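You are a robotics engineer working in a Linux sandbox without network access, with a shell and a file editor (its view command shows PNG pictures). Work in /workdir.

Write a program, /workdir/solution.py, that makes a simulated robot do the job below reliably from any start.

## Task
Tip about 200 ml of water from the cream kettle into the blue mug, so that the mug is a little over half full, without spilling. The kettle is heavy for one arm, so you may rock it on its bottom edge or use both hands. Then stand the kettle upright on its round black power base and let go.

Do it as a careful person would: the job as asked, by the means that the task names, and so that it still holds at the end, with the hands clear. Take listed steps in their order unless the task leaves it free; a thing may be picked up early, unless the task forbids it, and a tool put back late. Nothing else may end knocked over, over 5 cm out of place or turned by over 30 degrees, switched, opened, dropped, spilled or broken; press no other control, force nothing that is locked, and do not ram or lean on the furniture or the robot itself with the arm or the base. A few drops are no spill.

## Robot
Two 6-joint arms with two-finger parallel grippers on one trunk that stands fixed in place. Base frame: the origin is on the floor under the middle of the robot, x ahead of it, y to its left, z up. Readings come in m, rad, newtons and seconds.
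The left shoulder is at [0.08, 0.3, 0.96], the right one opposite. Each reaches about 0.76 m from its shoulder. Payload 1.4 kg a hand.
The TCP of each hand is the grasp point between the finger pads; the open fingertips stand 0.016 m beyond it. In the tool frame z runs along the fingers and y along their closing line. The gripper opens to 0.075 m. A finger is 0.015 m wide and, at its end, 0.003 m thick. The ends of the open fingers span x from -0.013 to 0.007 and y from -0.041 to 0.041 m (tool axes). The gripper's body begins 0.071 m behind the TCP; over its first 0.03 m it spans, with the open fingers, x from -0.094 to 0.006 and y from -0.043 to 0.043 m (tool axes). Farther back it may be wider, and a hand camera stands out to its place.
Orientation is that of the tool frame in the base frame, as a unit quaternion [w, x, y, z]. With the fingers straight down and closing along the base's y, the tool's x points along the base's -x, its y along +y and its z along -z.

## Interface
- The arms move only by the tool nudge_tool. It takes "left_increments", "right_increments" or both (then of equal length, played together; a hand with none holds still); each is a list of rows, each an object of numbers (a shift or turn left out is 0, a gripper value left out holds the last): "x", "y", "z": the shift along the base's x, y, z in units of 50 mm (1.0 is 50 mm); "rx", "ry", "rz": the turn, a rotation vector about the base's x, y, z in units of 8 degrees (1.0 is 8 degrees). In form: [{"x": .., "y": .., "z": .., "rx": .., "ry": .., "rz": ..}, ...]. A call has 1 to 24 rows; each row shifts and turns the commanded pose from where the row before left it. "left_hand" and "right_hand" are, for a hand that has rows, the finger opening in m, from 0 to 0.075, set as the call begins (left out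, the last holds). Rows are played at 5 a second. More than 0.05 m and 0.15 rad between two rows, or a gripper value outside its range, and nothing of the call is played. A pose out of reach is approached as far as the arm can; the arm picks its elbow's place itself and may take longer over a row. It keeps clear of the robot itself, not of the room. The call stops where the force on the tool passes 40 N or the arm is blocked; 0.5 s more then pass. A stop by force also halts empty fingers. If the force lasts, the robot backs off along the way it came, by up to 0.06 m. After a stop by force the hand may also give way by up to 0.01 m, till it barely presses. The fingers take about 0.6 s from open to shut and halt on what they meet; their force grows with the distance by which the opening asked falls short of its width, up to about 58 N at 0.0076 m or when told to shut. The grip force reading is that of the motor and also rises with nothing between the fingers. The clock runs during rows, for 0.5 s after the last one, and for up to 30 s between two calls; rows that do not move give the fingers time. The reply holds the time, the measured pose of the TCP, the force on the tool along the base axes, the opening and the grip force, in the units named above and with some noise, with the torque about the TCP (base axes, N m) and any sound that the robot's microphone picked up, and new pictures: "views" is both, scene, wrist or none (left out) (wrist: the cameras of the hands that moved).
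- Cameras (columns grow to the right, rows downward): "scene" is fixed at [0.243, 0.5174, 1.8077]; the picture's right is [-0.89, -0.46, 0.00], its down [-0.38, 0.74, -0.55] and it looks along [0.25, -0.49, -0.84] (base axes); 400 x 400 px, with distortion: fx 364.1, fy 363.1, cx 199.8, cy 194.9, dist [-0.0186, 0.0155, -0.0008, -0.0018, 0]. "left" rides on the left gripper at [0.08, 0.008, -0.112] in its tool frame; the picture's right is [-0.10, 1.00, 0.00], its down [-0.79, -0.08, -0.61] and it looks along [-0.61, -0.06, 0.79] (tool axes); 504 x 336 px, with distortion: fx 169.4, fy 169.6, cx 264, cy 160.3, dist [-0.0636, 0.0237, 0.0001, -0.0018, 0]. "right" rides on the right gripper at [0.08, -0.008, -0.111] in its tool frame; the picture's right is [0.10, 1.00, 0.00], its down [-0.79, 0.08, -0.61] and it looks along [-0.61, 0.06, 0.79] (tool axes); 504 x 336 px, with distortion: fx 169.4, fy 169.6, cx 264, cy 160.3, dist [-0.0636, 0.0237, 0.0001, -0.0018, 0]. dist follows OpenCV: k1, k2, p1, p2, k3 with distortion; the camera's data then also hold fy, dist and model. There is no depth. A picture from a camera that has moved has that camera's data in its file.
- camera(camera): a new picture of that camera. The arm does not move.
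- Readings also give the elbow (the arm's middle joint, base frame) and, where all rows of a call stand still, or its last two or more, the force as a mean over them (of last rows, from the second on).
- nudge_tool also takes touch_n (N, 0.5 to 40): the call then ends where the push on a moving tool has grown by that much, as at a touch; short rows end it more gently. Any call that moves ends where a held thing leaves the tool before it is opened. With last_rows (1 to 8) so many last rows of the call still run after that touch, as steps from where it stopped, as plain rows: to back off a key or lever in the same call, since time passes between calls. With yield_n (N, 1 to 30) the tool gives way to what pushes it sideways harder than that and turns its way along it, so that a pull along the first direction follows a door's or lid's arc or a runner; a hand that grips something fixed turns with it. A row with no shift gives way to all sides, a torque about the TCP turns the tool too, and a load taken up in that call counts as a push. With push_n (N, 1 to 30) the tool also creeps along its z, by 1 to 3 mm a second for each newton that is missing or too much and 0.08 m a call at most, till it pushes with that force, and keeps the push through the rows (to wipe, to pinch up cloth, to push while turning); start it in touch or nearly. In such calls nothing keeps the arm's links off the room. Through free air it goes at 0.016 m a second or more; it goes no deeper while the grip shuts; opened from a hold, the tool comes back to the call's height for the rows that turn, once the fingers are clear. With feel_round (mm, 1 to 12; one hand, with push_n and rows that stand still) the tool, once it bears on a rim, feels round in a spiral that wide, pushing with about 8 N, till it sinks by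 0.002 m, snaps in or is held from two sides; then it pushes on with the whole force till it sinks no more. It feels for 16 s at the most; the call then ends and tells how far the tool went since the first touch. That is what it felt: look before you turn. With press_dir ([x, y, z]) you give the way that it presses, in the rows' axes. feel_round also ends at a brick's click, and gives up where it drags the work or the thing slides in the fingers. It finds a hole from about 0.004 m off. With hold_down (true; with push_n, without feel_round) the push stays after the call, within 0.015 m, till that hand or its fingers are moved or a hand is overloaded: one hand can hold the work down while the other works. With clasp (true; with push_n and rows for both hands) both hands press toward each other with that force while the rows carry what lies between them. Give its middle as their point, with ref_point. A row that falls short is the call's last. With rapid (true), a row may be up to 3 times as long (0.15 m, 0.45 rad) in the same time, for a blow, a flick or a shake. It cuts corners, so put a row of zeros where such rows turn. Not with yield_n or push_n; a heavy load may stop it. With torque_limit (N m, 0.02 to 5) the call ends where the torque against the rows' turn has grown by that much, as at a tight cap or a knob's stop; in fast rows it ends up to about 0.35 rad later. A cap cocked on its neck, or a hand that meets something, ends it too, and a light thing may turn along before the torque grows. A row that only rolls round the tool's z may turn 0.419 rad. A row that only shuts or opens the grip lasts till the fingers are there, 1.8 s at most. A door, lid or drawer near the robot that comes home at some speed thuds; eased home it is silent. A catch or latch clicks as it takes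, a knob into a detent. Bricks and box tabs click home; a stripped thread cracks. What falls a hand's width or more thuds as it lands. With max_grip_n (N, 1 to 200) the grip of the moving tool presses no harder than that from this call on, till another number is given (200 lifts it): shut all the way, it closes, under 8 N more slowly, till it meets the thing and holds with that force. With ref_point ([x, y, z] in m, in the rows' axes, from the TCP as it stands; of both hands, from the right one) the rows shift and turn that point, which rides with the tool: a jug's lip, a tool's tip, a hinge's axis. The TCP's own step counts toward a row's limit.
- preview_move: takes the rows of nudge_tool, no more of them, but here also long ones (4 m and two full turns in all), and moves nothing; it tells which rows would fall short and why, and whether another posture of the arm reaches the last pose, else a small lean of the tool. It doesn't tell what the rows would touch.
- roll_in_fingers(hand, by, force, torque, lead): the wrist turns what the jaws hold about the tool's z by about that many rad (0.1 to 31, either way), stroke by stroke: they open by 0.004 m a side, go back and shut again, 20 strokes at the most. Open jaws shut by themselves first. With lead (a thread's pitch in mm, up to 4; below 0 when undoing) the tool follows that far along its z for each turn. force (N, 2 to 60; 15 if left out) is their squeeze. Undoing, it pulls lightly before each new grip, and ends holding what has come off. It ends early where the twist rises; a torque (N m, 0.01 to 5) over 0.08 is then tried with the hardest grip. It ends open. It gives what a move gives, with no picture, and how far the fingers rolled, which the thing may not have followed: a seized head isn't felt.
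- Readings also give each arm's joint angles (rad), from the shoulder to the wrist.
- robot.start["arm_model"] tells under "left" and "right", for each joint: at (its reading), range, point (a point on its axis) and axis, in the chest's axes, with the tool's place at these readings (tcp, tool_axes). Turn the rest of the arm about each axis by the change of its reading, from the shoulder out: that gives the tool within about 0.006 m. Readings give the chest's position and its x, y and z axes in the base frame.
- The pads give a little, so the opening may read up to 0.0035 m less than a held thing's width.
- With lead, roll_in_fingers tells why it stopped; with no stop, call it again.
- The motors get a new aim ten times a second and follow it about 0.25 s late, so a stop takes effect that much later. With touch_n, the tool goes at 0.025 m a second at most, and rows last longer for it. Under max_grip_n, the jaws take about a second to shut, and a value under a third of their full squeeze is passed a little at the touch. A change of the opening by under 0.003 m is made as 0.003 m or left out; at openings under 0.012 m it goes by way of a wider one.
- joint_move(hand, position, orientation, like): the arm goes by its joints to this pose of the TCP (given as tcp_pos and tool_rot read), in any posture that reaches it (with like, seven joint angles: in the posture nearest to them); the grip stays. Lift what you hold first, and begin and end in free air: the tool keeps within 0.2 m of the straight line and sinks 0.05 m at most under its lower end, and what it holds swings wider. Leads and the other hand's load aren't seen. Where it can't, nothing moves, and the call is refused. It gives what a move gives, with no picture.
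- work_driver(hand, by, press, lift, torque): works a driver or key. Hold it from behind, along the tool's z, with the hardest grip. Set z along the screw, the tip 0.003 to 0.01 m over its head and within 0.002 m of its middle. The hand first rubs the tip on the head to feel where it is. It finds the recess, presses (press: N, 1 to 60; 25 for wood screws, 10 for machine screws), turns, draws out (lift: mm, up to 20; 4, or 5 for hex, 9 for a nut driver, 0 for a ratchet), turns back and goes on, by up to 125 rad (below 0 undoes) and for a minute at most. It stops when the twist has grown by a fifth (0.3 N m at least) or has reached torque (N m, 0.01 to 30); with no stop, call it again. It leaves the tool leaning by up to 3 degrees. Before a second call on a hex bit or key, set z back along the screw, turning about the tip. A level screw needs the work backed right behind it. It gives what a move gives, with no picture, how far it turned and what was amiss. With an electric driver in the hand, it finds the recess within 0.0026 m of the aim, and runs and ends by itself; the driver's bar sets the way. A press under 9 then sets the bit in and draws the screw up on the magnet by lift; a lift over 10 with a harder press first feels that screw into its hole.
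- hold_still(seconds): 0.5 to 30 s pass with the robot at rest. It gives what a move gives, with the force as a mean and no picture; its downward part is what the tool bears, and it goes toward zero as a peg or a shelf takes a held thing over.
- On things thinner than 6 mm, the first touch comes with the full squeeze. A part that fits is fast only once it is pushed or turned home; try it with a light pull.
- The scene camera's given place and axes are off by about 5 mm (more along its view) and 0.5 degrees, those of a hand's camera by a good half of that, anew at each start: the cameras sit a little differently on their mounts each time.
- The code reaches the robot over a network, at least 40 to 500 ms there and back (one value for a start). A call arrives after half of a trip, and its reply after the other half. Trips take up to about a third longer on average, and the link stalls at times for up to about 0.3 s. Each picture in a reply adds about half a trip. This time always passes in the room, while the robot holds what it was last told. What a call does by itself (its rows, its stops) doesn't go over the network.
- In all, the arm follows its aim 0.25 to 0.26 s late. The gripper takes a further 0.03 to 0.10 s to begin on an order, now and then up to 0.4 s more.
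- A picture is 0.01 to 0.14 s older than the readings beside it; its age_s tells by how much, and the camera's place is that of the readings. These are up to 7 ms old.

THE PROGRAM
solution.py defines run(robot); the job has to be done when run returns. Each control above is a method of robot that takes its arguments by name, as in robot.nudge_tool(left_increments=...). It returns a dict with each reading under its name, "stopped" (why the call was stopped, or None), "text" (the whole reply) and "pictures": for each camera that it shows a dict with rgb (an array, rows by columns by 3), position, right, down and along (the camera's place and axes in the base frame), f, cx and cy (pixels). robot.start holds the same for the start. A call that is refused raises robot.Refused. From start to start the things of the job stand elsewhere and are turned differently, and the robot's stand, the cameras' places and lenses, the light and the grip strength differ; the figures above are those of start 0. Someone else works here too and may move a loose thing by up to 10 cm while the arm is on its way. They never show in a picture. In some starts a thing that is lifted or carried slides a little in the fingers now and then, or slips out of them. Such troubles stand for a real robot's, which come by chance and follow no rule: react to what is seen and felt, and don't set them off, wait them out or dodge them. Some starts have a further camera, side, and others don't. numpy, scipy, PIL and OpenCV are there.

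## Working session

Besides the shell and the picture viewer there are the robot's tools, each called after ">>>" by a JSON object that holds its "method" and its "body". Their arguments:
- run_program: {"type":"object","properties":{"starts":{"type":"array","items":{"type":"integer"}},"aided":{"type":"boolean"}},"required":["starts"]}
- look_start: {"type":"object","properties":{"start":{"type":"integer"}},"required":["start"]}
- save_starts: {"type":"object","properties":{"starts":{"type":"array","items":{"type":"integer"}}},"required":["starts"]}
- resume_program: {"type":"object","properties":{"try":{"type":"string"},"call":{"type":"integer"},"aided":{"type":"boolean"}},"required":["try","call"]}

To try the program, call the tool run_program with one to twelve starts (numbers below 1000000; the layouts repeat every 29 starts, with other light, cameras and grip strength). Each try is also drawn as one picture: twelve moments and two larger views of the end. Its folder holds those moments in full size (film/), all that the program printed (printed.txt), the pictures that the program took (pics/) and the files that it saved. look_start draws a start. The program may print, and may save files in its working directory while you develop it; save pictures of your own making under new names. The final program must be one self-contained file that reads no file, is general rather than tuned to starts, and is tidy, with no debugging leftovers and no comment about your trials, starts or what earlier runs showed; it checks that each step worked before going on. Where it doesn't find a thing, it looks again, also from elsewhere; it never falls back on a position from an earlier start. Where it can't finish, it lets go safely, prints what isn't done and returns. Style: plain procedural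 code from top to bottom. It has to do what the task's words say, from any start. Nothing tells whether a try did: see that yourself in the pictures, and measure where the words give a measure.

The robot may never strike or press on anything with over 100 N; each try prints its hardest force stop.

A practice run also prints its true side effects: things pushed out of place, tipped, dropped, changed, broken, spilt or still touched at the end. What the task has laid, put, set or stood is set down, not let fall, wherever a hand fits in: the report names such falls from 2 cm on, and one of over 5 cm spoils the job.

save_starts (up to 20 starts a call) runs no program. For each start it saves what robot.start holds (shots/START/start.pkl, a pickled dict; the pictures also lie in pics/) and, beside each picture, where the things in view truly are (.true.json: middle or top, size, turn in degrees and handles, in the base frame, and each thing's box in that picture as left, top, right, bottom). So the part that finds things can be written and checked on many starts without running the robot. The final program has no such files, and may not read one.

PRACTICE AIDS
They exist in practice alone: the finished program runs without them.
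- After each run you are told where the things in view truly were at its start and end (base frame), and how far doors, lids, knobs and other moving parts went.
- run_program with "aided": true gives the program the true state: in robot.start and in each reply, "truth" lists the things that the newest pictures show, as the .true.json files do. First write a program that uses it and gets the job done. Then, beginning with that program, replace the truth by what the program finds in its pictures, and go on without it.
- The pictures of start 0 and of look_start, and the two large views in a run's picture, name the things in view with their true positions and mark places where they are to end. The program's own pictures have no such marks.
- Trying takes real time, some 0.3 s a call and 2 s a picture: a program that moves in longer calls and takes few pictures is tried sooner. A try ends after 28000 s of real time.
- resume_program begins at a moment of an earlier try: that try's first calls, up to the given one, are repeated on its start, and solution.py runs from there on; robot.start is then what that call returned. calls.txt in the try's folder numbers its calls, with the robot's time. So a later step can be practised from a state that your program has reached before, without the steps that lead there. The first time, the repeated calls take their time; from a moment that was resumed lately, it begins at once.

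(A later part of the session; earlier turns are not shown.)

```bash
cd /workdir; cat src/20_see.py
```

```text
# The things. A kettle's axes stand on the middle of its foot, x toward the spout; a mug's x is its handle.
BENCH, FOOT, MUG_HEIGHT = 0.86, 0.876, 0.095
HANDLE = [(-0.066, 0, 0.1783), (-0.1052, 0, 0.1783), (-0.1219, 0, 0.1598), (-0.1268, 0, 0.0692), (-0.1165, 0, 0.0467), (-0.08, 0, 0.0355)]
BEAK = [(0.0564, -0.0236, 0.196), (0.0795, 0, 0.196), (0.0564, 0.0236, 0.196)]
FINGER = [[(0.005, 0.0033, 0.015), (0.005, 0.0072, -0.008), (0.005, 0.0162, -0.03), (0.005, 0.0236, -0.048)],
          [(-0.0088, 0, 0.013), (-0.0198, 0, 0), (-0.0319, 0, -0.02), (-0.0463, 0, -0.04)]]

# Kinds of edges: the thing's side of it is darker, bluer or just different.
DARK, BLUE, ANY = 0, 1, 2


def kettle_radius(z):
    return 0.0815 - 0.1122 * z


def ring(radius, z, count):
    angles = np.linspace(-np.pi, np.pi, count, endpoint=False)
    return np.c_[radius * np.cos(angles), radius * np.sin(angles), np.full(count, z)]


def edge(points, inside, kind, keep=True, closed=False):
    """Rows of an outline: a point, its tangent, the way to the thing's own side, and the kind of edge."""
    along = np.roll(points, -1, 0) - np.roll(points, 1, 0) if closed else np.gradient(points, axis=0)
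    inward = inside - points
    along, inward = (v / np.linalg.norm(v, axis=1, keepdims=True) for v in (along, inward))
    return np.c_[points, along, inward, np.full(len(points), kind), np.broadcast_to(keep, len(points))]


def path_through(corners, count):
    """Evenly spaced points on a path through corners."""
    path = np.array(corners)
    lengths = np.r_[0, np.cumsum(np.linalg.norm(np.diff(path, axis=0), axis=1))]
    return np.stack([np.interp(np.linspace(0, lengths[-1], count), lengths, c) for c in path.T], 1)


def tube_edges(path, radius, eye, kind):
    aside = np.cross(np.gradient(path, axis=0), eye - path)
    aside *= radius / np.linalg.norm(aside, axis=1, keepdims=True)
    return [edge(path + sign * aside, path, kind) for sign in (-1, 1)]


def cone_edges(low, high, eye, kind, count):
    """The two sides of a cone's silhouette, between rings given as (radius, z)."""
    slope = (high[0] - low[0]) / (high[1] - low[1])
    half = np.arccos(np.clip((low[0] + slope * (eye[2] - low[1])) / flat(eye), -1, 1))
    radii, heights = np.linspace(low, high, count).T
    axis = heights[:, None] * UP
    return [edge(axis + radii[:, None] * unit(bearing(eye) + sign * half), axis, kind, 0 < half < np.pi) for sign in (-1, 1)]


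def facing(points, eye):
    """How squarely the wall of a round body faces eye at these points."""
    return (points * (eye - points))[:, :2].sum(1) / flat(points.T) / np.linalg.norm(eye - points, axis=1)


def drop_hidden(rows, eye, radius_at, top):
    """Unmarks the rows that lie behind a round body."""
    sight = eye - rows[:, :3]
    sight /= np.linalg.norm(sight, axis=1, keepdims=True)
    probe = rows[:, None, :3] + sight[:, None] * np.linspace(0.004, 0.24, 40)[:, None]
    z = probe[..., 2]
    within = (z > 0) & (z < top) & (np.hypot(probe[..., 0], probe[..., 1]) < radius_at(z) - 0.0015)
    rows[within.any(1), 10] = 0
    return rows


def dome_edge(centre, radius, half_height, eye, count):
    """The silhouette of a flattened dark ball."""
    scale = np.array([radius, radius, half_height])
    sight = (eye - centre) / scale
    across = unit(bearing(sight) + np.pi / 2)
    circle = ring(np.sqrt(1 - 1 / (sight @ sight)), 0, count)[:, :2] @ [across, np.cross(sight, across) / np.linalg.norm(sight)]
    return edge(centre + (sight / (sight @ sight) + circle) * scale, centre, DARK, closed=True)


def kettle_outline(eye):
    """The lid, its knob, the beak, the dark foot, the water gauge, the sides and the handle, as seen from eye."""
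    band = ring(kettle_radius(0.016), 0.016, 64)
    heights = np.r_[np.linspace(0.034, 0.1374, 12), 0.1374, np.linspace(0.1374, 0.034, 12), 0.034]
    angles = 77.8 * DEG + np.r_[np.full(12, -0.0125), 0, np.full(12, 0.0125), 0] / kettle_radius(heights)
    gauge = np.c_[kettle_radius(heights) * np.cos(angles), kettle_radius(heights) * np.sin(angles), heights]
    lid = dome_edge(np.array([0, 0, 0.1973]), 0.0592, 0.0095, eye, 56)
    knob = dome_edge(np.array([0.013, 0, 0.2202]), 0.0113, 0.0061, eye, 16)
    behind = knob[:, :3] + (knob[:, :3] - eye) * (knob[:, 2:3] - 0.2) / np.maximum(eye[2] - knob[:, 2:3], 1e-3)
    knob[:, 10] = flat(behind.T) > 0.064
    body = np.vstack([lid, knob, edge(path_through(BEAK, 10), 0.196 * UP, ANY),
                      edge(band, band - UP, DARK, facing(band, eye) > 0.25, closed=True),
                      edge(gauge, gauge.mean(0), DARK, facing(gauge, eye) > 0.25, closed=True),
                      *cone_edges((kettle_radius(0.03), 0.03), (kettle_radius(0.18), 0.18), eye, ANY, 14)])
    sight = (eye - body[:, :3]) / np.linalg.norm(eye - body[:, :3], axis=1, keepdims=True)
    offset = path_through(HANDLE, 40)[None] - body[:, None, :3]
    ahead = (offset * sight[:, None]).sum(2)
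    body[((ahead > 0) & ((offset**2).sum(2) - ahead**2 < 0.015**2)).any(1), 10] = 0
    return drop_hidden(np.vstack([body, *tube_edges(path_through(HANDLE, 22), 0.0108, eye, DARK)]), eye, kettle_radius, 0.198)


def base_outline(eye):
    low, high = ring(0.0894, BENCH - FOOT, 48), ring(0.0894, 0.004, 48)
    front = facing(low, eye) > 0
    return np.vstack([edge(low, 0 * UP, DARK, front, closed=True), edge(high, 0 * UP, DARK, ~front, closed=True)])


def covered_base_outline(eye):
    return drop_hidden(base_outline(eye), eye, lambda z: kettle_radius(z) + 0.008, 0.2)


def mug_outline(eye):
    rim, foot = ring(0.0393, MUG_HEIGHT, 36), ring(0.037, 0.002, 36)
    bow = np.linspace(-1.3, 1.3, 12)
    handle = np.c_[0.039 + 0.0318 * np.cos(bow), 0 * bow, 0.053 + 0.0318 * np.sin(bow)]
    rows = np.vstack([edge(rim, MUG_HEIGHT * UP, ANY, closed=True), edge(foot, 0.01 * UP, BLUE, facing(foot, eye) > 0, closed=True),
                      *cone_edges((0.037, 0.012), (0.0393, 0.085), eye, BLUE, 8), *tube_edges(handle, 0.006, eye, ANY)])
    return drop_hidden(rows, eye, lambda z: 0.038, 0.094)


def finger_outline(half):
    """Both fingers, so far from the middle, as their hand's camera sees them."""
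    sides = [(path_through(corners, 20) + [0, half, 0]) * [1, sign, 1] for corners in FINGER for sign in (-1, 1)]
    return np.vstack([edge(points, points.mean(0) + UP, ANY) for points in sides])


def project(picture, points):
    """Pixels of points in the base frame."""
    offset = points - picture["position"]
    depth = np.maximum(offset @ picture["along"], 0.01)
    x, y = (np.clip(offset @ picture[way] / depth, -2, 2) for way in ("right", "down"))
    k1, k2, p1, p2, k3 = picture.get("dist", np.zeros(5))
    r2 = x * x + y * y
    grow = 1 + r2 * (k1 + r2 * (k2 + r2 * k3))
    u = x * grow + 2 * p1 * x * y + p2 * (r2 + 2 * x * x)
    v = y * grow + 2 * p2 * x * y + p1 * (r2 + 2 * y * y)
    return np.stack([picture["f"] * u + picture["cx"], picture.get("fy", picture["f"]) * v + picture["cy"]], -1)


def robot_mask(picture, camera):
    """The pixels that the robot's own arms and hands may cover."""
    mask = np.zeros(picture["rgb"].shape[:2], np.uint8)
    for side in SHOULDER:
        place, axes = measured(side)
        half = grip_width(side) / 2
        parts = [[(x, sign * y, z) for z, xs, ys in ((0.018, (-0.013, 0.007), (half, half + 0.004)),
                                                     (-0.062, (-0.09, 0.007), (half, half + 0.028))) for x in xs for y in ys] for sign in (-1, 1)]
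        parts.append([(x, y, z) for x in (-0.094, 0.008) for y in (-0.05, 0.05) for z in (-0.055, -0.14)])
        for part in parts:
            corners = project(picture, place + np.array(part) @ axes.T)
            cv2.fillConvexPoly(mask, cv2.convexHull(corners.astype(np.int32)), 1)
        if side != camera:
            points = arm_points(side, joints_for(side, place, axes)[0])[0]
            for point in np.vstack([np.linspace(a, b, 8) for a, b in zip(points[:3], points[1:4])]):
                depth = (point - picture["position"]) @ picture["along"]
                if depth > 0.08:
                    cv2.circle(mask, project(picture, point).astype(int).tolist(), int(0.05 * picture["f"] / depth), 1, -1)
    return cv2.dilate(mask, np.ones((7, 7), np.uint8))


def prepare(picture, camera):
    """Adds layers to a picture: brightness and warmth of colour against the light nearby, and 1 where the robot isn't in the way."""
    picture = {key: np.array(value, float) if key in ("position", "right", "down", "along") else value
               for key, value in picture.items()}
    rgb = cv2.GaussianBlur(picture["rgb"].astype(np.float32), (0, 0), 0.7)
    light = cv2.GaussianBlur(rgb.mean(2), (0, 0), 12) + 30
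    shade, warmth = rgb.mean(2) / light, (rgb[..., 0] - rgb[..., 2]) / light
    picture["layers"] = np.dstack([shade, warmth, 1 - robot_mask(picture, camera)]).astype(np.float32)
    picture["camera"], picture["joints"] = camera, read_joints(camera) if camera in SHOULDER else None
    return picture


def sample(layers, pixels):
    """The layers at pixels of any shape; 0 beyond the picture."""
    grid = pixels.reshape(-1, pixels.shape[-2], 2).astype(np.float32)
    values = [cv2.remap(layers, part[..., 0], part[..., 1], cv2.INTER_LINEAR) for part in np.array_split(grid, len(grid) // 30000 + 1)]
    return np.concatenate(values).reshape(*pixels.shape[:-1], -1)


def edge_strength(layers, pixels, normals, kinds, gap=1.0):
    """How well the picture shows edges of these kinds at pixels (..., n, 2), and whether they can be seen."""
    inner, outer = sample(layers, pixels + gap * normals), sample(layers, pixels - gap * normals)
    darker, bluer = np.moveaxis(outer - inner, -1, 0)[:2]
    strength = np.where(kinds == DARK, darker, np.where(kinds == BLUE, bluer, np.hypot(darker, 1.5 * bluer)))
    seen = np.minimum(inner[..., 2], outer[..., 2]) > 0.99
    return np.maximum(strength, 0) * seen, seen


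def true_camera(picture, errors):
    """The picture with its camera where it truly is."""
    camera, error = picture["camera"], errors[CAMERAS[picture["camera"]]]
    axes = np.c_[picture["right"], picture["down"], picture["along"]]
    position, axes = picture["position"] + axes @ error[9:], axes @ turn(error[6:9])
    if picture["joints"] is not None:
        (read, read_tool), (place, tool) = (pose_for(camera, picture["joints"] + extra) for extra in (0, error[:6]))
        position, axes = place + tool @ read_tool.T @ (position - read), tool @ read_tool.T @ axes
    return {**picture, "position": position, "right": axes[:, 0], "down": axes[:, 1], "along": axes[:, 2]}


def outline_in(picture, model, values):
    """A model's visible outline: its pixels, normals and kinds, and a function for how the pixels move with each value.

    The values are the cameras' errors followed by those of the model."""
    eye = true_camera(picture, values)["position"]
    parts = [outline((eye - origin) @ axes) for outline, origin, axes in model(values[48:])]
    parts = [rows[rows[:, 10] > 0] for rows in parts]

    def pixels(values, nudge=None):
        points = [origin + (rows[:, :3] + (0 if nudge is None else 0.001 * rows[:, nudge:nudge + 3])) @ axes.T
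                  for rows, (_, origin, axes) in zip(parts, model(values[48:]))]
        return project(true_camera(picture, values), np.vstack(points))

    def slopes():
        result = np.zeros((*here.shape, len(values)))
        for column in np.r_[CAMERAS[picture["camera"]], 48:len(values)]:
            result[..., column] = (pixels(values + 1e-4 * (np.arange(len(values)) == column)) - here) / 1e-4
        return result

    here = pixels(values)
    along, inward = pixels(values, 3) - here, pixels(values, 6) - here
    normals = along[:, ::-1] * [1, -1] / (np.linalg.norm(along, axis=1, keepdims=True) + 1e-9)
    normals *= np.sign((normals * inward).sum(1, keepdims=True))
    return here, normals, np.vstack(parts)[:, 9], slopes


def nearest_edges(picture, model, values, reach):
    """For each point of the outline: how far off the picture's edge is, the trust in that, whether it is in sight, and its slopes."""
    here, normals, kinds, slopes = outline_in(picture, model, values)
    offsets = np.arange(-reach, reach + 0.1, 0.25)
    strength, seen = edge_strength(picture["layers"], here + offsets[:, None, None] * normals, normals, kinds)
    best = np.argmax(strength * np.exp(-(offsets[:, None] / (2.4 * reach)) ** 2), 0)
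    miss, height = offsets[best], strength[best, np.arange(len(best))]
    trust = np.clip((height - 0.03) / 0.12, 0, 1) * seen.all(0) * (np.abs(miss) < reach)
    return miss, trust, seen.all(0), (slopes() * normals[..., None]).sum(1)


def refine(pictures, model, values, prior, doubt, reaches=(6, 4, 3, 2, 2)):
    """Pulls a model onto the edges in pictures, against a prior and the doubt (covariance) in it.

    Gives the values, the doubt that is left and, for each picture, the share of its edges found and the share in sight."""
    for reach in reaches:
        views = [nearest_edges(picture, model, values, reach) for picture in pictures]
        miss, trust, _, slopes = (np.concatenate(part) for part in zip(*views))
        step = np.zeros(len(values))
        for _ in range(4):
            weight = trust / (1 + ((miss - slopes @ step) / (0.3 * reach)) ** 2) / 2.0**2
            left = np.linalg.solve(np.eye(len(values)) + doubt @ slopes.T @ (weight[:, None] * slopes), doubt)
            step = prior - values + left @ slopes.T @ (weight * (miss - slopes @ (prior - values)))
        values = values + step
    found = [(trust * np.exp(-0.5 * (miss - slopes @ step) ** 2)).sum() / max(seen.sum(), 1) for miss, trust, seen, slopes in views]
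    return values, (left + left.T) / 2, np.array(found), np.array([view[2].mean() for view in views])


def best_shift(picture, model, values, span, step=2.0):
    """The shift in pixels, up to span, at which the outline fits the picture best, and how well it does there."""
    here, normals, kinds, _ = outline_in(picture, model, values)
    steps = np.arange(-span, span + 0.1, step)
    shifts = np.stack(np.meshgrid(steps, steps), -1).reshape(-1, 1, 2)
    strength, seen = edge_strength(picture["layers"], here + shifts, normals, kinds, 0.5 + step)
    scores = (np.minimum(strength, 0.3) - 0.1 * seen).sum(1)
    return shifts[np.argmax(scores), 0], scores.max()


def shifted(picture, model, values, doubt, shift):
    """The likeliest values that move the outline by shift pixels, and the doubt that is left."""
    slopes = outline_in(picture, model, values)[3]().mean(0)
    gain = doubt @ slopes.T @ np.linalg.inv(slopes @ doubt @ slopes.T + 0.25 * np.eye(2))
    return values + gain @ shift, doubt - gain @ slopes @ doubt


def kettle_axes(spout, tilt=0.0, lean=0.0):
    return about("z", spout) @ about("x", lean) @ about("y", tilt)


def standing_kettle(values):
    """Values: the kettle's x, y and spout bearing, and the base's offset from it."""
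    x, y, spout, base_x, base_y = values
    return [(kettle_outline, np.array([x, y, FOOT]), about("z", spout)),
            (covered_base_outline, np.array([x + base_x, y + base_y, FOOT]), np.eye(3))]


def standing_mug(values):
    """Values: the mug's x, y and handle bearing."""
    return [(mug_outline, np.array([values[0], values[1], BENCH]), about("z", values[2]))]


def patch(picture, places, radii, heights, angles):
    """Brightness and warmth on rings round each of many places; angles count from the camera's side. Neutral where hidden."""
    picture = true_camera(picture, state["errors"])
    toward = np.arctan2(*(picture["position"][:2] - places).T[::-1])[:, None, None] + np.array(angles)
    radii, heights = np.array(radii)[:, None], np.array(heights)[:, None]
    points = np.stack(np.broadcast_arrays(places[:, :1, None] + radii * np.cos(toward), places[:, 1:, None] + radii * np.sin(toward), heights), -1)
    values = sample(picture["layers"], project(picture, points))
    return np.where(values[..., 2] > 0.99, values[..., 0], 0.7), values[..., 1] * (values[..., 2] > 0.99)


def kettle_likeness(picture, places):
    """A light body between a dark lid and a dark foot."""
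    heights, front = np.array([0.04, 0.1, 0.16]), np.linspace(-1, 1, 5)
    body = patch(picture, places, kettle_radius(heights), FOOT + heights, front)[0]
    lid = patch(picture, places, [0.02, 0.045], [FOOT + 0.2] * 2, np.arange(6) * np.pi / 3)[0]
    foot = patch(picture, places, [0.083, 0.089], [FOOT + 0.006, FOOT - 0.005], front)[0]
    return body.mean((1, 2)) - np.maximum(lid.mean((1, 2)), foot.mean((1, 2)))


def mug_likeness(picture, places):
    """A round rim with a blue side under it or a blue handle beside it."""
    around, rim = np.arange(24) * np.pi / 12, BENCH + MUG_HEIGHT
    side = patch(picture, places, [0.038] * 2, [BENCH + 0.03, BENCH + 0.07], np.linspace(-1, 1, 5))[1]
    handle = patch(picture, places, [0.052, 0.066], [rim - 0.013, rim - 0.02], around)[1]
    blue = np.clip(np.maximum(-side.mean((1, 2)), -handle.mean(1).min(1)) / 0.12, 0, 1)
    shade, warmth = patch(picture, places[blue > 0.1], [0.036, 0.043], [rim] * 2, around)
    blue[blue <= 0.1] = 0
    blue[blue > 0] *= np.minimum(np.hypot(shade[:, 0] - shade[:, 1], 1.5 * (warmth[:, 0] - warmth[:, 1])) / 0.3, 1).mean(1)
    return blue


def search(picture, model, likeness, extra=(), near=None):
    """Looks for a thing all over the bench, or within 0.14 m of a place. Gives its values, or None."""
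    places = np.stack(np.meshgrid(np.arange(0.2, 1.05, 0.004), np.arange(-0.7, 0.7, 0.004)), -1).reshape(-1, 2)
    if near is not None:
        places = places[np.linalg.norm(places - near[:2], axis=1) < 0.14]
    scores = likeness(picture, places)
    spread = np.r_[np.zeros(48), 0.02, 0.02, 0.3, extra]
    best, top = (0, None), scores.max()
    for _ in range(5):
        place, like = places[np.argmax(scores)], scores.max()
        if like <= max(0.6 * top, 0.2):
            break
        scores[np.linalg.norm(places - place, axis=1) < 0.03] = 0
        trials = [np.r_[state["errors"], place, angle, np.zeros(len(extra))] for angle in np.arange(-180, 180, 6) * DEG]
        fits = [best_shift(picture, model, values, 4, 1.0) for values in trials]
        for index in np.argsort([-score for _, score in fits])[:3]:
            values = shifted(picture, model, trials[index], np.diag(spread**2 * (np.arange(len(spread)) < 50)), fits[index][0])[0]
            values, _, (found,), (in_sight,) = refine([picture], model, values, values, np.diag(spread**2), (3, 2, 2, 2))
            merit = best_shift(picture, model, values, 0, 1.0)[1]
            if found > 0.55 and in_sight > 0.55 and merit > best[0]:
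                best = (merit, values[48:])
    return best[1]


def look(robot, camera):
    return prepare(robot.camera(camera=camera)["pictures"][camera], camera)


def fit(pictures, model, guess, spread, span=16, tries=4, learn=True):
    """Fits a model in pictures, starting from several guesses, and learns their cameras' errors.

    Gives the model's values, or None if the last picture doesn't show it."""
    prior, random, best = np.r_[state["errors"], guess], np.random.default_rng(0), None
    doubt = np.diag(np.r_[np.zeros(48), spread] ** 2)
    doubt[:48, :48] = state["doubt"] * learn
    for picture in pictures:
        if learn and picture["joints"] is not None:
            doubt[CAMERAS[picture["camera"]][:6], CAMERAS[picture["camera"]][:6]] += JOINT_PLAY**2
    for trial in range(tries):
        values, rest = random.multivariate_normal(prior, 0.3 * (trial > 0) * doubt, check_valid="ignore"), doubt
        for picture in pictures:
            values, rest = shifted(picture, model, values, rest, best_shift(picture, model, values, span)[0])
        values, rest, found, in_sight = refine(pictures, model, values, prior, doubt)
        if best is None or found @ in_sight > best[2] @ best[3]:
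            best = values, rest, found, in_sight
        if best[2].min() > 0.75:
            break
    values, rest, found, in_sight = best
    DEBUG_FIT(pictures, model, values, prior, found, in_sight)
    if found[-1] < 0.45 or in_sight[-1] < 0.25:
        return None
    if learn:
        state["errors"], state["doubt"] = values[:48], rest[:48, :48]
    return values[48:]


def see_fingers(robot, side):
    """Learns from the fingers' place in its picture how a hand's camera sits on its mount."""
    picture = {**look(robot, side), "joints": None}
    picture["layers"][..., 2] = 1

    def fingers(_):
        return [(lambda eye: finger_outline(grip_width(side) / 2), *measured(side))]

    fit([picture], fingers, np.zeros(0), np.zeros(0), 8)
```

```bash
cd /workdir; cat dev/e24.py; echo ------; cat dev/e22.py; echo ------; cat dev/e21.py; echo -----; cat dev/level.py; echo ----; cat dev/t3.py; ls runs | tail -20; cat runs/053_start10/printed.txt
```

```text
def run(robot):
    robot = begin(robot)
    for side in SHOULDER: park(robot, side); see_fingers(robot, side)
    state["kettle"] = find_anywhere(robot, standing_kettle, kettle_likeness, (0.003, 0.003))
    state["mug"] = find_anywhere(robot, standing_mug, mug_likeness)
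    side = state['arm'] = min(SHOULDER, key=lambda side: flat(kettle_pose()[0] - SHOULDER[side]))
    if turn_kettle(robot, side):
        ok = take_handle(robot, side); G, T = state.get('grasp', (np.zeros(3), np.eye(3)))
        DEBUG_SAY(robot, side, f"end {ok} {fmt((G - BAR) * 1000, 0)} {fmt(turn_of(T @ hand(-85 * DEG, -5 * DEG).T) / DEG)}")
------
def carry(robot, side, poses, loads=None):
    return follow(robot, side, [hand_on(*x) for x in poses], loads=loads or [carrying_load(*x) for x in poses])
def run(robot):
    robot = begin(robot); side = 'left'; mug, spout = state['pour']
    off = np.zeros(3); dt = 0; dl = 0
    def go(t, n=2):
        o, K = pouring_pose(mug, spout, t * DEG); lip = o + K @ LIP
        K2 = kettle_axes(spout, t * DEG + dt, dl)
        return carry(robot, side, [(lip + off - K2 @ LIP, K2)] * n), lip
    t = 63
    for k in range(3):
        snap(robot, 'scene'); o, K = true_pose(); w, Kw = pouring_pose(mug, spout, t * DEG)
        miss = w + Kw @ LIP - o - K @ LIP; off += 0.8 * miss; dt += 0.7 * (t - angles(K)[1]) * DEG
        print('miss', fmt(miss * 1000, 0)); go(t)
    tell(robot, side, 'al'); snap(robot, 'right')
    for t in (65, 67, 69, 70, 71, 72, 73, 74, 75, 76, 77, 78):
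        ok, lip = go(t); robot.hold_still(seconds=0.7); snap(robot, 'right'); snap(robot, 'scene'); o, K = true_pose()
        print(t, robot.n, fmt(angles(held_kettle(side)[1])), fmt(angles(K)), fmt((o + K @ LIP - lip) * 1000, 0), truth().get('kettle lid', {}).get('now'))
    for t in (74, 70, 66, 62): go(t)
    snap(robot, 'right'); tell(robot, side, 'end')
------
def carry(robot, side, poses, loads=None):
    return follow(robot, side, [hand_on(*x) for x in poses], loads=loads or [carrying_load(*x) for x in poses])
def run(robot):
    robot = begin(robot); snap(robot, 'scene'); side = 'left'
    c, a = true_kettle(); phi = a + np.pi; K0 = kettle_axes(phi); p0, R0 = actual(side)
    state['grasp'] = (K0.T @ (p0 - c), K0.T @ R0); piv = c + K0 @ TOE; state['rock'] = (piv, phi); G = state['grasp'][0]
    mug = np.r_[true_mug()[0][:2], true_mug()[1]]; spout, cost = pouring_way(side, mug); state['pour'] = (mug, spout); print('G', G, 'spout', spout / DEG, cost)
    t = 20 * DEG
    T = np.linspace(0, t, 9)[1:]; P = [kettle_with(TOE, piv, phi, x) for x in T]
    carry(robot, side, P, [rock_load(*x, t) for x, t in zip(P, T)]); tell(robot, side, 'rocked')
    start = hand_on(*P[-1])[0]; goal = hand_on(*pouring_pose(mug, spout, 45 * DEG))[0] + 0.06 * UP
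    P, L = [], []; L0 = rock_load(*kettle_with(TOE, piv, phi, t), t)
    for k in range(1, 23):
        s = np.clip((k - 6) / 15, 0, 1); s = s * s * (3 - 2 * s); up = np.interp(k, [2, 7, 14], [0, 0.25, 1])
        P.append(kettle_with(G, start + (goal - start) * [s, s, up], phi + (spout - phi) * s, t + (45 * DEG - t) * s)); w = min(k / 4, 1)
        L.append(w * carrying_load(*P[-1]) + (1 - w) * L0)
    ok = carry(robot, side, P, L); tell(robot, side, 'hop')
    if not ok: return
    p, R = watching_pose('right', mug, spout); print(state['dbg'])
    move(robot, 'right', p, R, opening=0.0); tell(robot, side, 'watch', 'right')
    carry(robot, side, [pouring_pose(mug, spout, x * DEG) for x in (47, 49, 51, 53, 55)]); tell(robot, side, 't55'); snap(robot, 'right')
    carry(robot, side, [pouring_pose(mug, spout, x * DEG) for x in (57, 59, 61, 63)]); tell(robot, side, 't63'); snap(robot, 'right')
-----
exec(open('/workdir/dev/vis.py').read().replace('[12]*','[1-3]*'))
def wall(pic,values,r=0.035):
    eye=pic['pivot']+values[3:6]+turn(values[:3])@(pic['position']-pic['pivot']); m=np.r_[values[6:8],BENCH]
    a=bearing(m-eye)+np.linspace(-1.4,1.4,41); z=np.arange(0.004,0.092,0.001)
    P=m+np.stack([r*np.cos(a)[None]+0*z[:,None],r*np.sin(a)[None]+0*z[:,None],z[:,None]+0*a[None]],-1)
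    k=(m[2]+0.095-P[...,2])/(eye[2]-P[...,2]); C=P+k[...,None]*(eye-P); vis=np.hypot(*(C-m)[...,:2].transpose(2,0,1))<0.033
    g=cv2.GaussianBlur(pic['rgb'].astype(np.float32),(0,0),0.6)
    v=sample(g,project(pic,as_read(pic,P,values)))
    return z,v,vis
if __name__=='__main__':
  ims=[];ov=[]
  for cam in ('right','scene'):
    v=None
    for f in sorted(glob.glob(f'/workdir/runs/037_start6/pics/*_{cam}.png'))[-9:]:
        if cam=='right': pic=wristpic(f[:-4],0.0)
        else:
            pic=prepare(loadpic(f[:-4]),'scene')
        prior=np.r_[np.zeros(6),0.369,0.174,48*DEG]; spread=np.r_[[3*DEG]*3,[0.01]*3,0,0,0] if cam=='right' else np.r_[[0.5*DEG]*3,[0.005]*3,0,0,0]
        if cam=='scene': pic['layers'][...,2]=1
        if v is None:
            v=slide_into_place(pic,standing_mug,prior,spread,30 if cam=='right' else 6)
            v,q,s=refine(pic,standing_mug,v,prior,spread); print(v,q,s); ov.append(overlay(pic,standing_mug,v,4))
        z,w,vis=wall(pic,v); g=w.mean(2); d=np.where(vis[2:]&vis[:-2],g[:-2]-g[2:],np.nan)
        prof=np.nan_to_num(np.nanmedian(d,1))*((~np.isnan(d)).sum(1)>10); k=np.argmax(prof); print(f[-13:],round(z[k+1]*1000),prof[k].round(1),np.sort(prof[np.abs(np.arange(len(prof))-k)>5])[-1].round(1))
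        ims.append(cv2.resize((np.clip(w*2,0,255)*vis[...,None])[::-1,:,::-1].astype(np.uint8),None,fx=4,fy=4,interpolation=cv2.INTER_NEAREST))
  mont(ims,9,'/workdir/view/a.png',1,['']*18); mont(ov,2,'/workdir/view/b.png',1,['',''])
----
exec(open('/workdir/dev/vis.py').read())
for f in ('40_take','50_carry'): exec(open(f'/workdir/src/{f}.py').read())
def DEBUG_SAY(*a): pass
TELL=DEBUG_SAY
S=pickle.load(open(f'/workdir/runs/{sys.argv[1]}/states.pkl','rb')); state.update(pickle.loads(S[int(sys.argv[2])])); state.setdefault('weight',14.)
side=state['arm']
class R:
    def nudge_tool(s,**k): print('rows',len(k[side+'_increments'])); return state['reply']
mug=state['mug']; sp=pouring_way(side,mug); w=pouring_values(mug,sp,45*DEG,0.06)
carry0=carry
def carry(robot,side,poses,shares=1.0,**k):
    carry0(robot,side,poses,shares)
    for pose,sh in zip(poses,np.broadcast_to(shares,len(poses))):
        q,spare=joints_to(side,*hand_on(*pose)); g=give(side,q,resting_load(*pose,sh)); aim=q+DROOP+g
        print(np.round(q/DEG,1),np.round(g/DEG,1),f'spare{spare*1000:.0f} lag{np.linalg.norm(pose_for(side,aim)[0]-pose_for(side,q)[0])*1000:.0f}','toe',np.round((pose[0]+pose[1]@TOE)*1000))
    return True
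lift_kettle(R(),side,w)
038_start2
038_start6
039_start1
039_start17
040_start1
041_start1
042_start1
042_start11
043_start1
043_start10
044_start10
045_start10
046_start10
047_start10
048_start10
049_start10
050_start10
051_start10
052_start10
053_start10
start #76 t170 e[2 1 1] r[-2 1 1] w25.1 lag7 F[-4 3 1] K[0.758 0.012] y-137 t0 B[0.760 0.017] y-90
    true [42.6 -0.2 0.0] true-held [-4 3 -1][0.5 0.4 -0.4] toe [-4 1 -1] toe on base [76 -2 1]
rocked #78 t173 e[3 3 -9] r[1 1 1] w24.2 lag70 F[-10 2 -5] K[0.774 0.025] y-137 t6 B[0.760 0.018] y-90
    true [43.1 5.9 0.9] true-held [-5 -4 8][-0.2 -3.0 -0.3] toe [3 2 7] toe on base [85 -2 -2]
walked #80 t178 e[8 9 -9] r[2 -0 2] w23.2 lag60 F[8 -5 -3] K[0.723 -0.002] y-136 t17 B[0.760 0.018] y-90
    true [43.8 16.6 1.9] true-held [-1 -3 5][-0.7 -2.1 0.9] toe [1 5 3] toe on base [7 15 -2]
The left arm was stopped: stopped in row 12 (left hand): the force on the tool passed its limit at 40 N (the reading
```

```bash
cd /workdir; for r in 044 045 046 047 048 049 050 051 052; do echo == $r; cut -c1-260 runs/${r}_start10/printed.txt | grep -v "true" | tail -5; done; ls runs/053_start10; tail -5 runs/053_start10/calls.txt | cut -c1-900; python dev/t3.py 043_start10 74 | tail -52
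```

```text
== 044
start #76 t170 e[2 1 1] r[-2 1 1] w25.1 lag7 K[0.758 0.012] y-137 t0 B[0.760 0.017] y-90
rocked 13 #77 t173 e[2 2 -9] r[1 0 1] w24.2 lag68 K[0.779 0.029] y-137 t10 B[0.761 0.018] y-90
The left arm was stopped: stopped in row 11 (left hand): the force on the tool passed its limit at 40 N (the reading
== 045
start #76 t170 e[2 1 1] r[-2 1 1] w25.1 lag7 K[0.758 0.012] y-137 t0 B[0.760 0.017] y-90
rocked 13 #77 t173 e[2 3 -9] r[1 0 1] w24.2 lag68 K[0.779 0.030] y-137 t10 B[0.761 0.018] y-90
The left arm was stopped: stopped in row 10 (left hand): the force on the tool passed its limit at 40 N (the reading
== 046
start #76 t170 e[2 1 1] r[-2 1 1] w25.1 lag7 F[-4 3 1] K[0.758 0.012] y-137 t0 B[0.760 0.017] y-90
rocked #77 t173 e[3 3 -9] r[1 1 1] w24.2 lag76 F[-6 1 -5] K[0.771 0.021] y-137 t4 B[0.760 0.017] y-90
The left arm was stopped: stopped in row 6 (left hand): the arm was blocked; the commanded pose is now the measured 
== 047
start #76 t170 e[2 1 1] r[-2 1 1] w25.1 lag7 F[-4 3 1] K[0.758 0.012] y-137 t0 B[0.760 0.017] y-90
rocked #77 t173 e[3 5 -9] r[1 0 1] w24.2 lag76 F[-10 3 -5] K[0.771 0.023] y-137 t4 B[0.760 0.018] y-91
The left arm was stopped: stopped in row 8 (left hand): the force on the tool passed its limit at 40 N (the readings
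== 048
start #76 t170 e[2 1 1] r[-2 1 1] w25.1 lag7 F[-4 3 1] K[0.758 0.012] y-137 t0 B[0.760 0.017] y-90
rocked #77 t173 e[3 3 -10] r[1 0 1] w24.2 lag76 F[-9 2 -6] K[0.772 0.024] y-137 t5 B[0.760 0.018] y-90
The left arm was stopped: stopped in row 10 (left hand): the arm was blocked; the commanded pose is now the measured
== 049
F-13 lag 183 ang 28 #75 t175 e[1 -2 -2] r[-2 1 0] w23.0 lag4 F[-4 2 0]
F-15 lag 210 ang 32 #76 t180 e[0 -2 -2] r[-2 1 1] w23.0 lag4 F[-0 0 0]
F-17 lag 236 ang 36 #77 t185 e[1 -2 -2] r[-2 1 1] w23.0 lag3 F[-5 2 0]
F-19 lag 262 ang 41 #78 t190 e[1 -2 -2] r[-2 1 1] w23.0 lag3 F[-3 2 0]
F-21 lag 287 ang 45 #79 t195 e[1 -2 -2] r[-2 1 1] w23.0 lag3 F[-4 2 0]
== 050
top 1.0 q[-23.9 55.8 57.8 -27.7 -18.3 -11.4] #79 t193 e[5 5 -2] r[0 -0 1] w23.0 lag68 F[-7 1 -4]
top 1.1 q[-23.9 55.8 57.7 -27.8 -18.2 -11.3] #80 t198 e[5 5 -2] r[0 -0 1] w23.0 lag68 F[-2 -2 -4]
top 1.2 q[-24.0 55.9 57.4 -27.5 -18.3 -11.7] #81 t204 e[4 3 0] r[-0 -0 1] w23.0 lag66 F[-4 0 -4]
top 1.3 q[-24.1 55.8 57.2 -27.3 -18.4 -11.7] #82 t209 e[3 2 1] r[-0 -0 0] w23.0 lag66 F[-2 -1 -4]
top 1.45 q[-23.9 55.8 57.2 -27.5 -18.3 -12.2] #83 t214 e[5 5 2] r[-1 -0 1] w23.0 lag64 F[6 -4 -3]
== 051
rocked #76 t172 e[3 4 -10] r[1 1 1] w24.2 lag76 F[-10 3 -6] K[0.771 0.023] y-138 t4 B[0.761 0.018] y-90
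top 1.0 #78 t178 e[4 4 3] r[-1 0 2] w23.5 lag64 F[-6 1 -4] K[0.749 -0.009] y-133 t9 B[0.761 0.018] y-90
   toe moved [-32 -21 -0] -29
== 052
The left arm was stopped: stopped in row 11 (left hand): the arm was blocked; the commanded pose is now the measured
sh3 q[-24.4 54.6 58.2 -23.1 -18.9 -9.6] #76 t175 e[0 0 0] r[0 0 0] w23.2 lag0 F[-14 4 -2]
[-23.1 54.3 56.7 -28.6 -14.0 -10.2] [ 0.705 -0.027  1.071]
calls.txt
film
film.png
fit00_left.jpg
fits.txt
pics
printed.txt
solution.py
states.pkl
77 172.7 s nudge_tool
78 172.8 s camera
79 177.8 s nudge_tool
80 177.9 s camera
81 181.3 s nudge_tool
[-24.   55.5  56.9 -26.3 -18.8 -12.6] [  0.5  -5.   -3.6 -14.    0.9   4.6] spare35 lag148 toe [821.  64. 876.]
[-24.1  55.4  57.1 -26.3 -18.7 -12.8] [  0.3  -5.9  -4.2 -16.5   0.5   5.7] spare35 lag174 toe [820.  63. 876.]
[-24.3  54.9  57.6 -26.3 -18.5 -13.2] [  0.3  -5.9  -4.2 -16.5   0.5   5.6] spare36 lag174 toe [817.  61. 876.]
[-24.6  54.2  58.3 -26.2 -18.1 -13.9] [  0.3  -5.8  -4.2 -16.4   0.5   5.5] spare37 lag173 toe [812.  57. 876.]
[-25.   53.3  59.3 -26.1 -17.6 -14.8] [  0.3  -5.8  -4.1 -16.3   0.5   5.4] spare39 lag171 toe [805.  53. 876.]
[-25.5  52.2  60.4 -26.  -17.1 -15.9] [  0.3  -5.8  -4.1 -16.2   0.5   5.2] spare41 lag170 toe [798.  47. 876.]
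[-26.   51.1  61.5 -25.8 -16.5 -17.1] [  0.3  -5.7  -4.1 -16.1   0.5   5.1] spare43 lag168 toe [789.  41. 876.]
[-26.5  50.   62.5 -25.5 -15.9 -18.3] [  0.3  -5.6  -4.1 -16.    0.5   4.9] spare45 lag167 toe [780.  34. 876.]
[-27.   49.   63.5 -25.3 -15.3 -19.5] [  0.3  -5.6  -4.1 -15.9   0.5   4.7] spare46 lag165 toe [772.  28. 876.]
[-27.5  48.1  64.3 -25.1 -14.8 -20.6] [  0.3  -5.5  -4.  -15.8   0.5   4.6] spare48 lag164 toe [764.  22. 876.]
[-27.9  47.3  65.  -24.9 -14.3 -21.6] [  0.3  -5.5  -4.  -15.7   0.5   4.5] spare49 lag163 toe [757.  17. 876.]
[-28.2  46.8  65.5 -24.7 -14.  -22.3] [  0.3  -5.5  -4.  -15.6   0.5   4.3] spare50 lag162 toe [752.  14. 876.]
[-28.3  46.5  65.8 -24.6 -13.8 -22.7] [  0.3  -5.5  -4.  -15.6   0.5   4.3] spare51 lag162 toe [749.  11. 876.]
[-28.4  46.3  65.9 -24.5 -13.7 -22.9] [  0.3  -5.5  -4.  -15.6   0.5   4.3] spare51 lag162 toe [748.  11. 876.]
[-28.4  46.3  65.9 -24.5 -13.7 -22.9] [  0.3  -5.5  -4.  -15.6   0.5   4.3] spare51 lag162 toe [748.  11. 876.]
[-28.4  46.3  65.9 -24.5 -13.7 -22.9] [  0.5  -4.2  -3.1 -12.    0.9   3.2] spare51 lag125 toe [748.  11. 876.]
[-28.4  46.3  65.9 -24.5 -13.7 -22.9] [ 0.7 -2.9 -2.2 -8.4  1.4  2.2] spare51 lag89 toe [748.  11. 876.]
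[-28.4  46.3  65.9 -24.5 -13.7 -22.9] [ 1.  -1.7 -1.3 -4.9  1.8  1.1] spare51 lag54 toe [748.  11. 876.]
[-28.4  46.3  65.9 -24.5 -13.7 -22.9] [ 1.  -1.7 -1.3 -4.9  1.8  1.1] spare51 lag54 toe [748.  11. 876.]
rows 23
[-28.4  46.3  65.9 -24.5 -13.7 -22.9] [ 1.  -1.7 -1.3 -4.9  1.8  1.1] spare51 lag54 toe [748.  11. 876.]
[-28.4  46.3  65.9 -24.5 -13.7 -22.9] [ 0.8 -2.6 -2.  -7.6  1.5  1.9] spare51 lag80 toe [748.  11. 876.]
[-28.4  46.3  65.9 -24.5 -13.7 -22.9] [  0.6  -3.6  -2.7 -10.3   1.1   2.7] spare51 lag108 toe [748.  11. 876.]
[-28.4  46.3  65.9 -24.5 -13.7 -22.9] [  0.4  -4.6  -3.4 -13.1   0.8   3.5] spare51 lag136 toe [748.  11. 876.]
[-28.4  46.2  65.9 -24.4 -13.7 -22.9] [  0.3  -5.5  -4.  -15.6   0.5   4.3] spare51 lag163 toe [748.  11. 877.]
[-28.4  45.8  65.9 -24.  -13.7 -22.9] [  0.1  -6.3  -4.6 -17.9   0.2   5. ] spare51 lag186 toe [747.  11. 880.]
[-28.4  45.4  65.9 -23.6 -13.7 -22.9] [  0.   -6.8  -5.  -19.4  -0.    5.4] spare51 lag201 toe [746.  12. 883.]
[-28.4  44.1  65.9 -22.3 -13.7 -22.9] [  0.   -7.   -5.1 -20.   -0.1   5.6] spare51 lag207 toe [743.  14. 893.]
[-28.4  42.1  65.9 -20.3 -13.7 -22.9] [  0.   -6.9  -5.1 -20.   -0.1   5.6] spare51 lag206 toe [738.  17. 908.]
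[-28.4  39.7  65.9 -17.9 -13.7 -22.9] [  0.   -6.8  -5.2 -20.   -0.1   5.6] spare51 lag204 toe [731.  20. 926.]
[-28.   35.5  67.3 -15.1 -15.3 -23.7] [  0.   -6.7  -5.2 -20.   -0.1   5.4] spare54 lag200 toe [716.  25. 948.]
[-26.8  29.6  71.2 -12.9 -19.3 -25.8] [ -0.   -6.5  -5.1 -20.   -0.    5.1] spare62 lag193 toe [693.  28. 967.]
[-25.7  24.1  75.1 -11.  -23.4 -27.9] [ -0.   -6.2  -5.1 -19.8   0.    4.7] spare70 lag183 toe [666.  31. 981.]
[-24.5  18.4  79.2  -9.2 -27.7 -30. ] [  0.   -5.9  -5.1 -19.5   0.1   4.3] spare80 lag173 toe [637.  34. 993.]
[-23.3  13.   83.1  -7.4 -32.  -32.1] [  0.   -5.6  -5.  -19.    0.1   3.9] spare90 lag161 toe [ 605.   38. 1002.]
[-22.2   7.8  86.9  -5.8 -36.  -34. ] [  0.   -5.3  -4.9 -18.5   0.1   3.6] spare100 lag149 toe [ 573.   42. 1009.]
[-21.    2.4  90.8  -4.1 -40.3 -36. ] [ -0.   -4.9  -4.8 -17.8   0.1   3.2] spare110 lag136 toe [ 538.   46. 1014.]
[-20.   -2.5  94.3  -2.4 -44.2 -37.7] [ -0.   -4.6  -4.7 -17.1   0.1   2.8] spare120 lag124 toe [ 504.   51. 1017.]
[-18.9  -7.6  98.   -0.7 -48.2 -39.5] [ -0.   -4.2  -4.6 -16.2   0.    2.4] spare131 lag111 toe [ 467.   56. 1018.]
[-17.9 -12.  101.1   0.9 -51.8 -41. ] [  0.   -3.9  -4.5 -15.4   0.    2.1] spare140 lag100 toe [ 435.   61. 1018.]
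[-17.1 -15.6 103.6   2.3 -54.6 -42.1] [ -0.   -3.7  -4.4 -14.7  -0.    1.8] spare148 lag91 toe [ 408.   65. 1017.]
[-16.7 -17.5 104.9   3.  -56.1 -42.7] [ -0.   -3.5  -4.3 -14.3  -0.1   1.7] spare152 lag86 toe [ 394.   67. 1016.]
[-16.5 -18.4 105.5   3.4 -56.9 -43. ] [  0.   -3.4  -4.3 -14.1  -0.1   1.6] spare154 lag84 toe [ 387.   68. 1016.]
rows 8
[-16.4 -19.  106.    3.5 -57.3 -43.2] [  0.   -3.4  -4.3 -14.   -0.1   1.6] spare156 lag83 toe [ 382.   68. 1015.]
[-16.1 -20.6 107.2   4.1 -58.6 -43.7] [  0.   -3.3  -4.2 -13.7  -0.1   1.4] spare160 lag79 toe [ 370.   70. 1014.]
[-15.6 -23.  108.9   5.  -60.4 -44.3] [ -0.   -3.1  -4.1 -13.2  -0.2   1.3] spare165 lag74 toe [ 352.   73. 1011.]
[-15.1 -25.5 110.6   6.1 -62.5 -45.1] [ -0.   -2.9  -4.1 -12.6  -0.2   1.1] spare171 lag68 toe [ 333.   76. 1009.]
[-14.6 -27.7 112.    7.2 -64.3 -45.7] [  0.   -2.7  -4.  -12.1  -0.3   0.9] spare176 lag63 toe [ 315.   79. 1007.]
[-14.2 -29.3 112.9   8.  -65.6 -46.1] [  0.   -2.6  -3.9 -11.7  -0.3   0.8] spare179 lag60 toe [ 303.   81. 1006.]
[-14.1 -29.8 113.2   8.3 -66.1 -46.2] [  0.   -2.6  -3.9 -11.6  -0.4   0.7] spare180 lag59 toe [ 299.   82. 1005.]
[-14.1 -29.8 113.2   8.3 -66.1 -46.2] [  0.   -2.6  -3.9 -11.6  -0.4   0.7] spare180 lag59 toe [ 299.   82. 1005.]
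```

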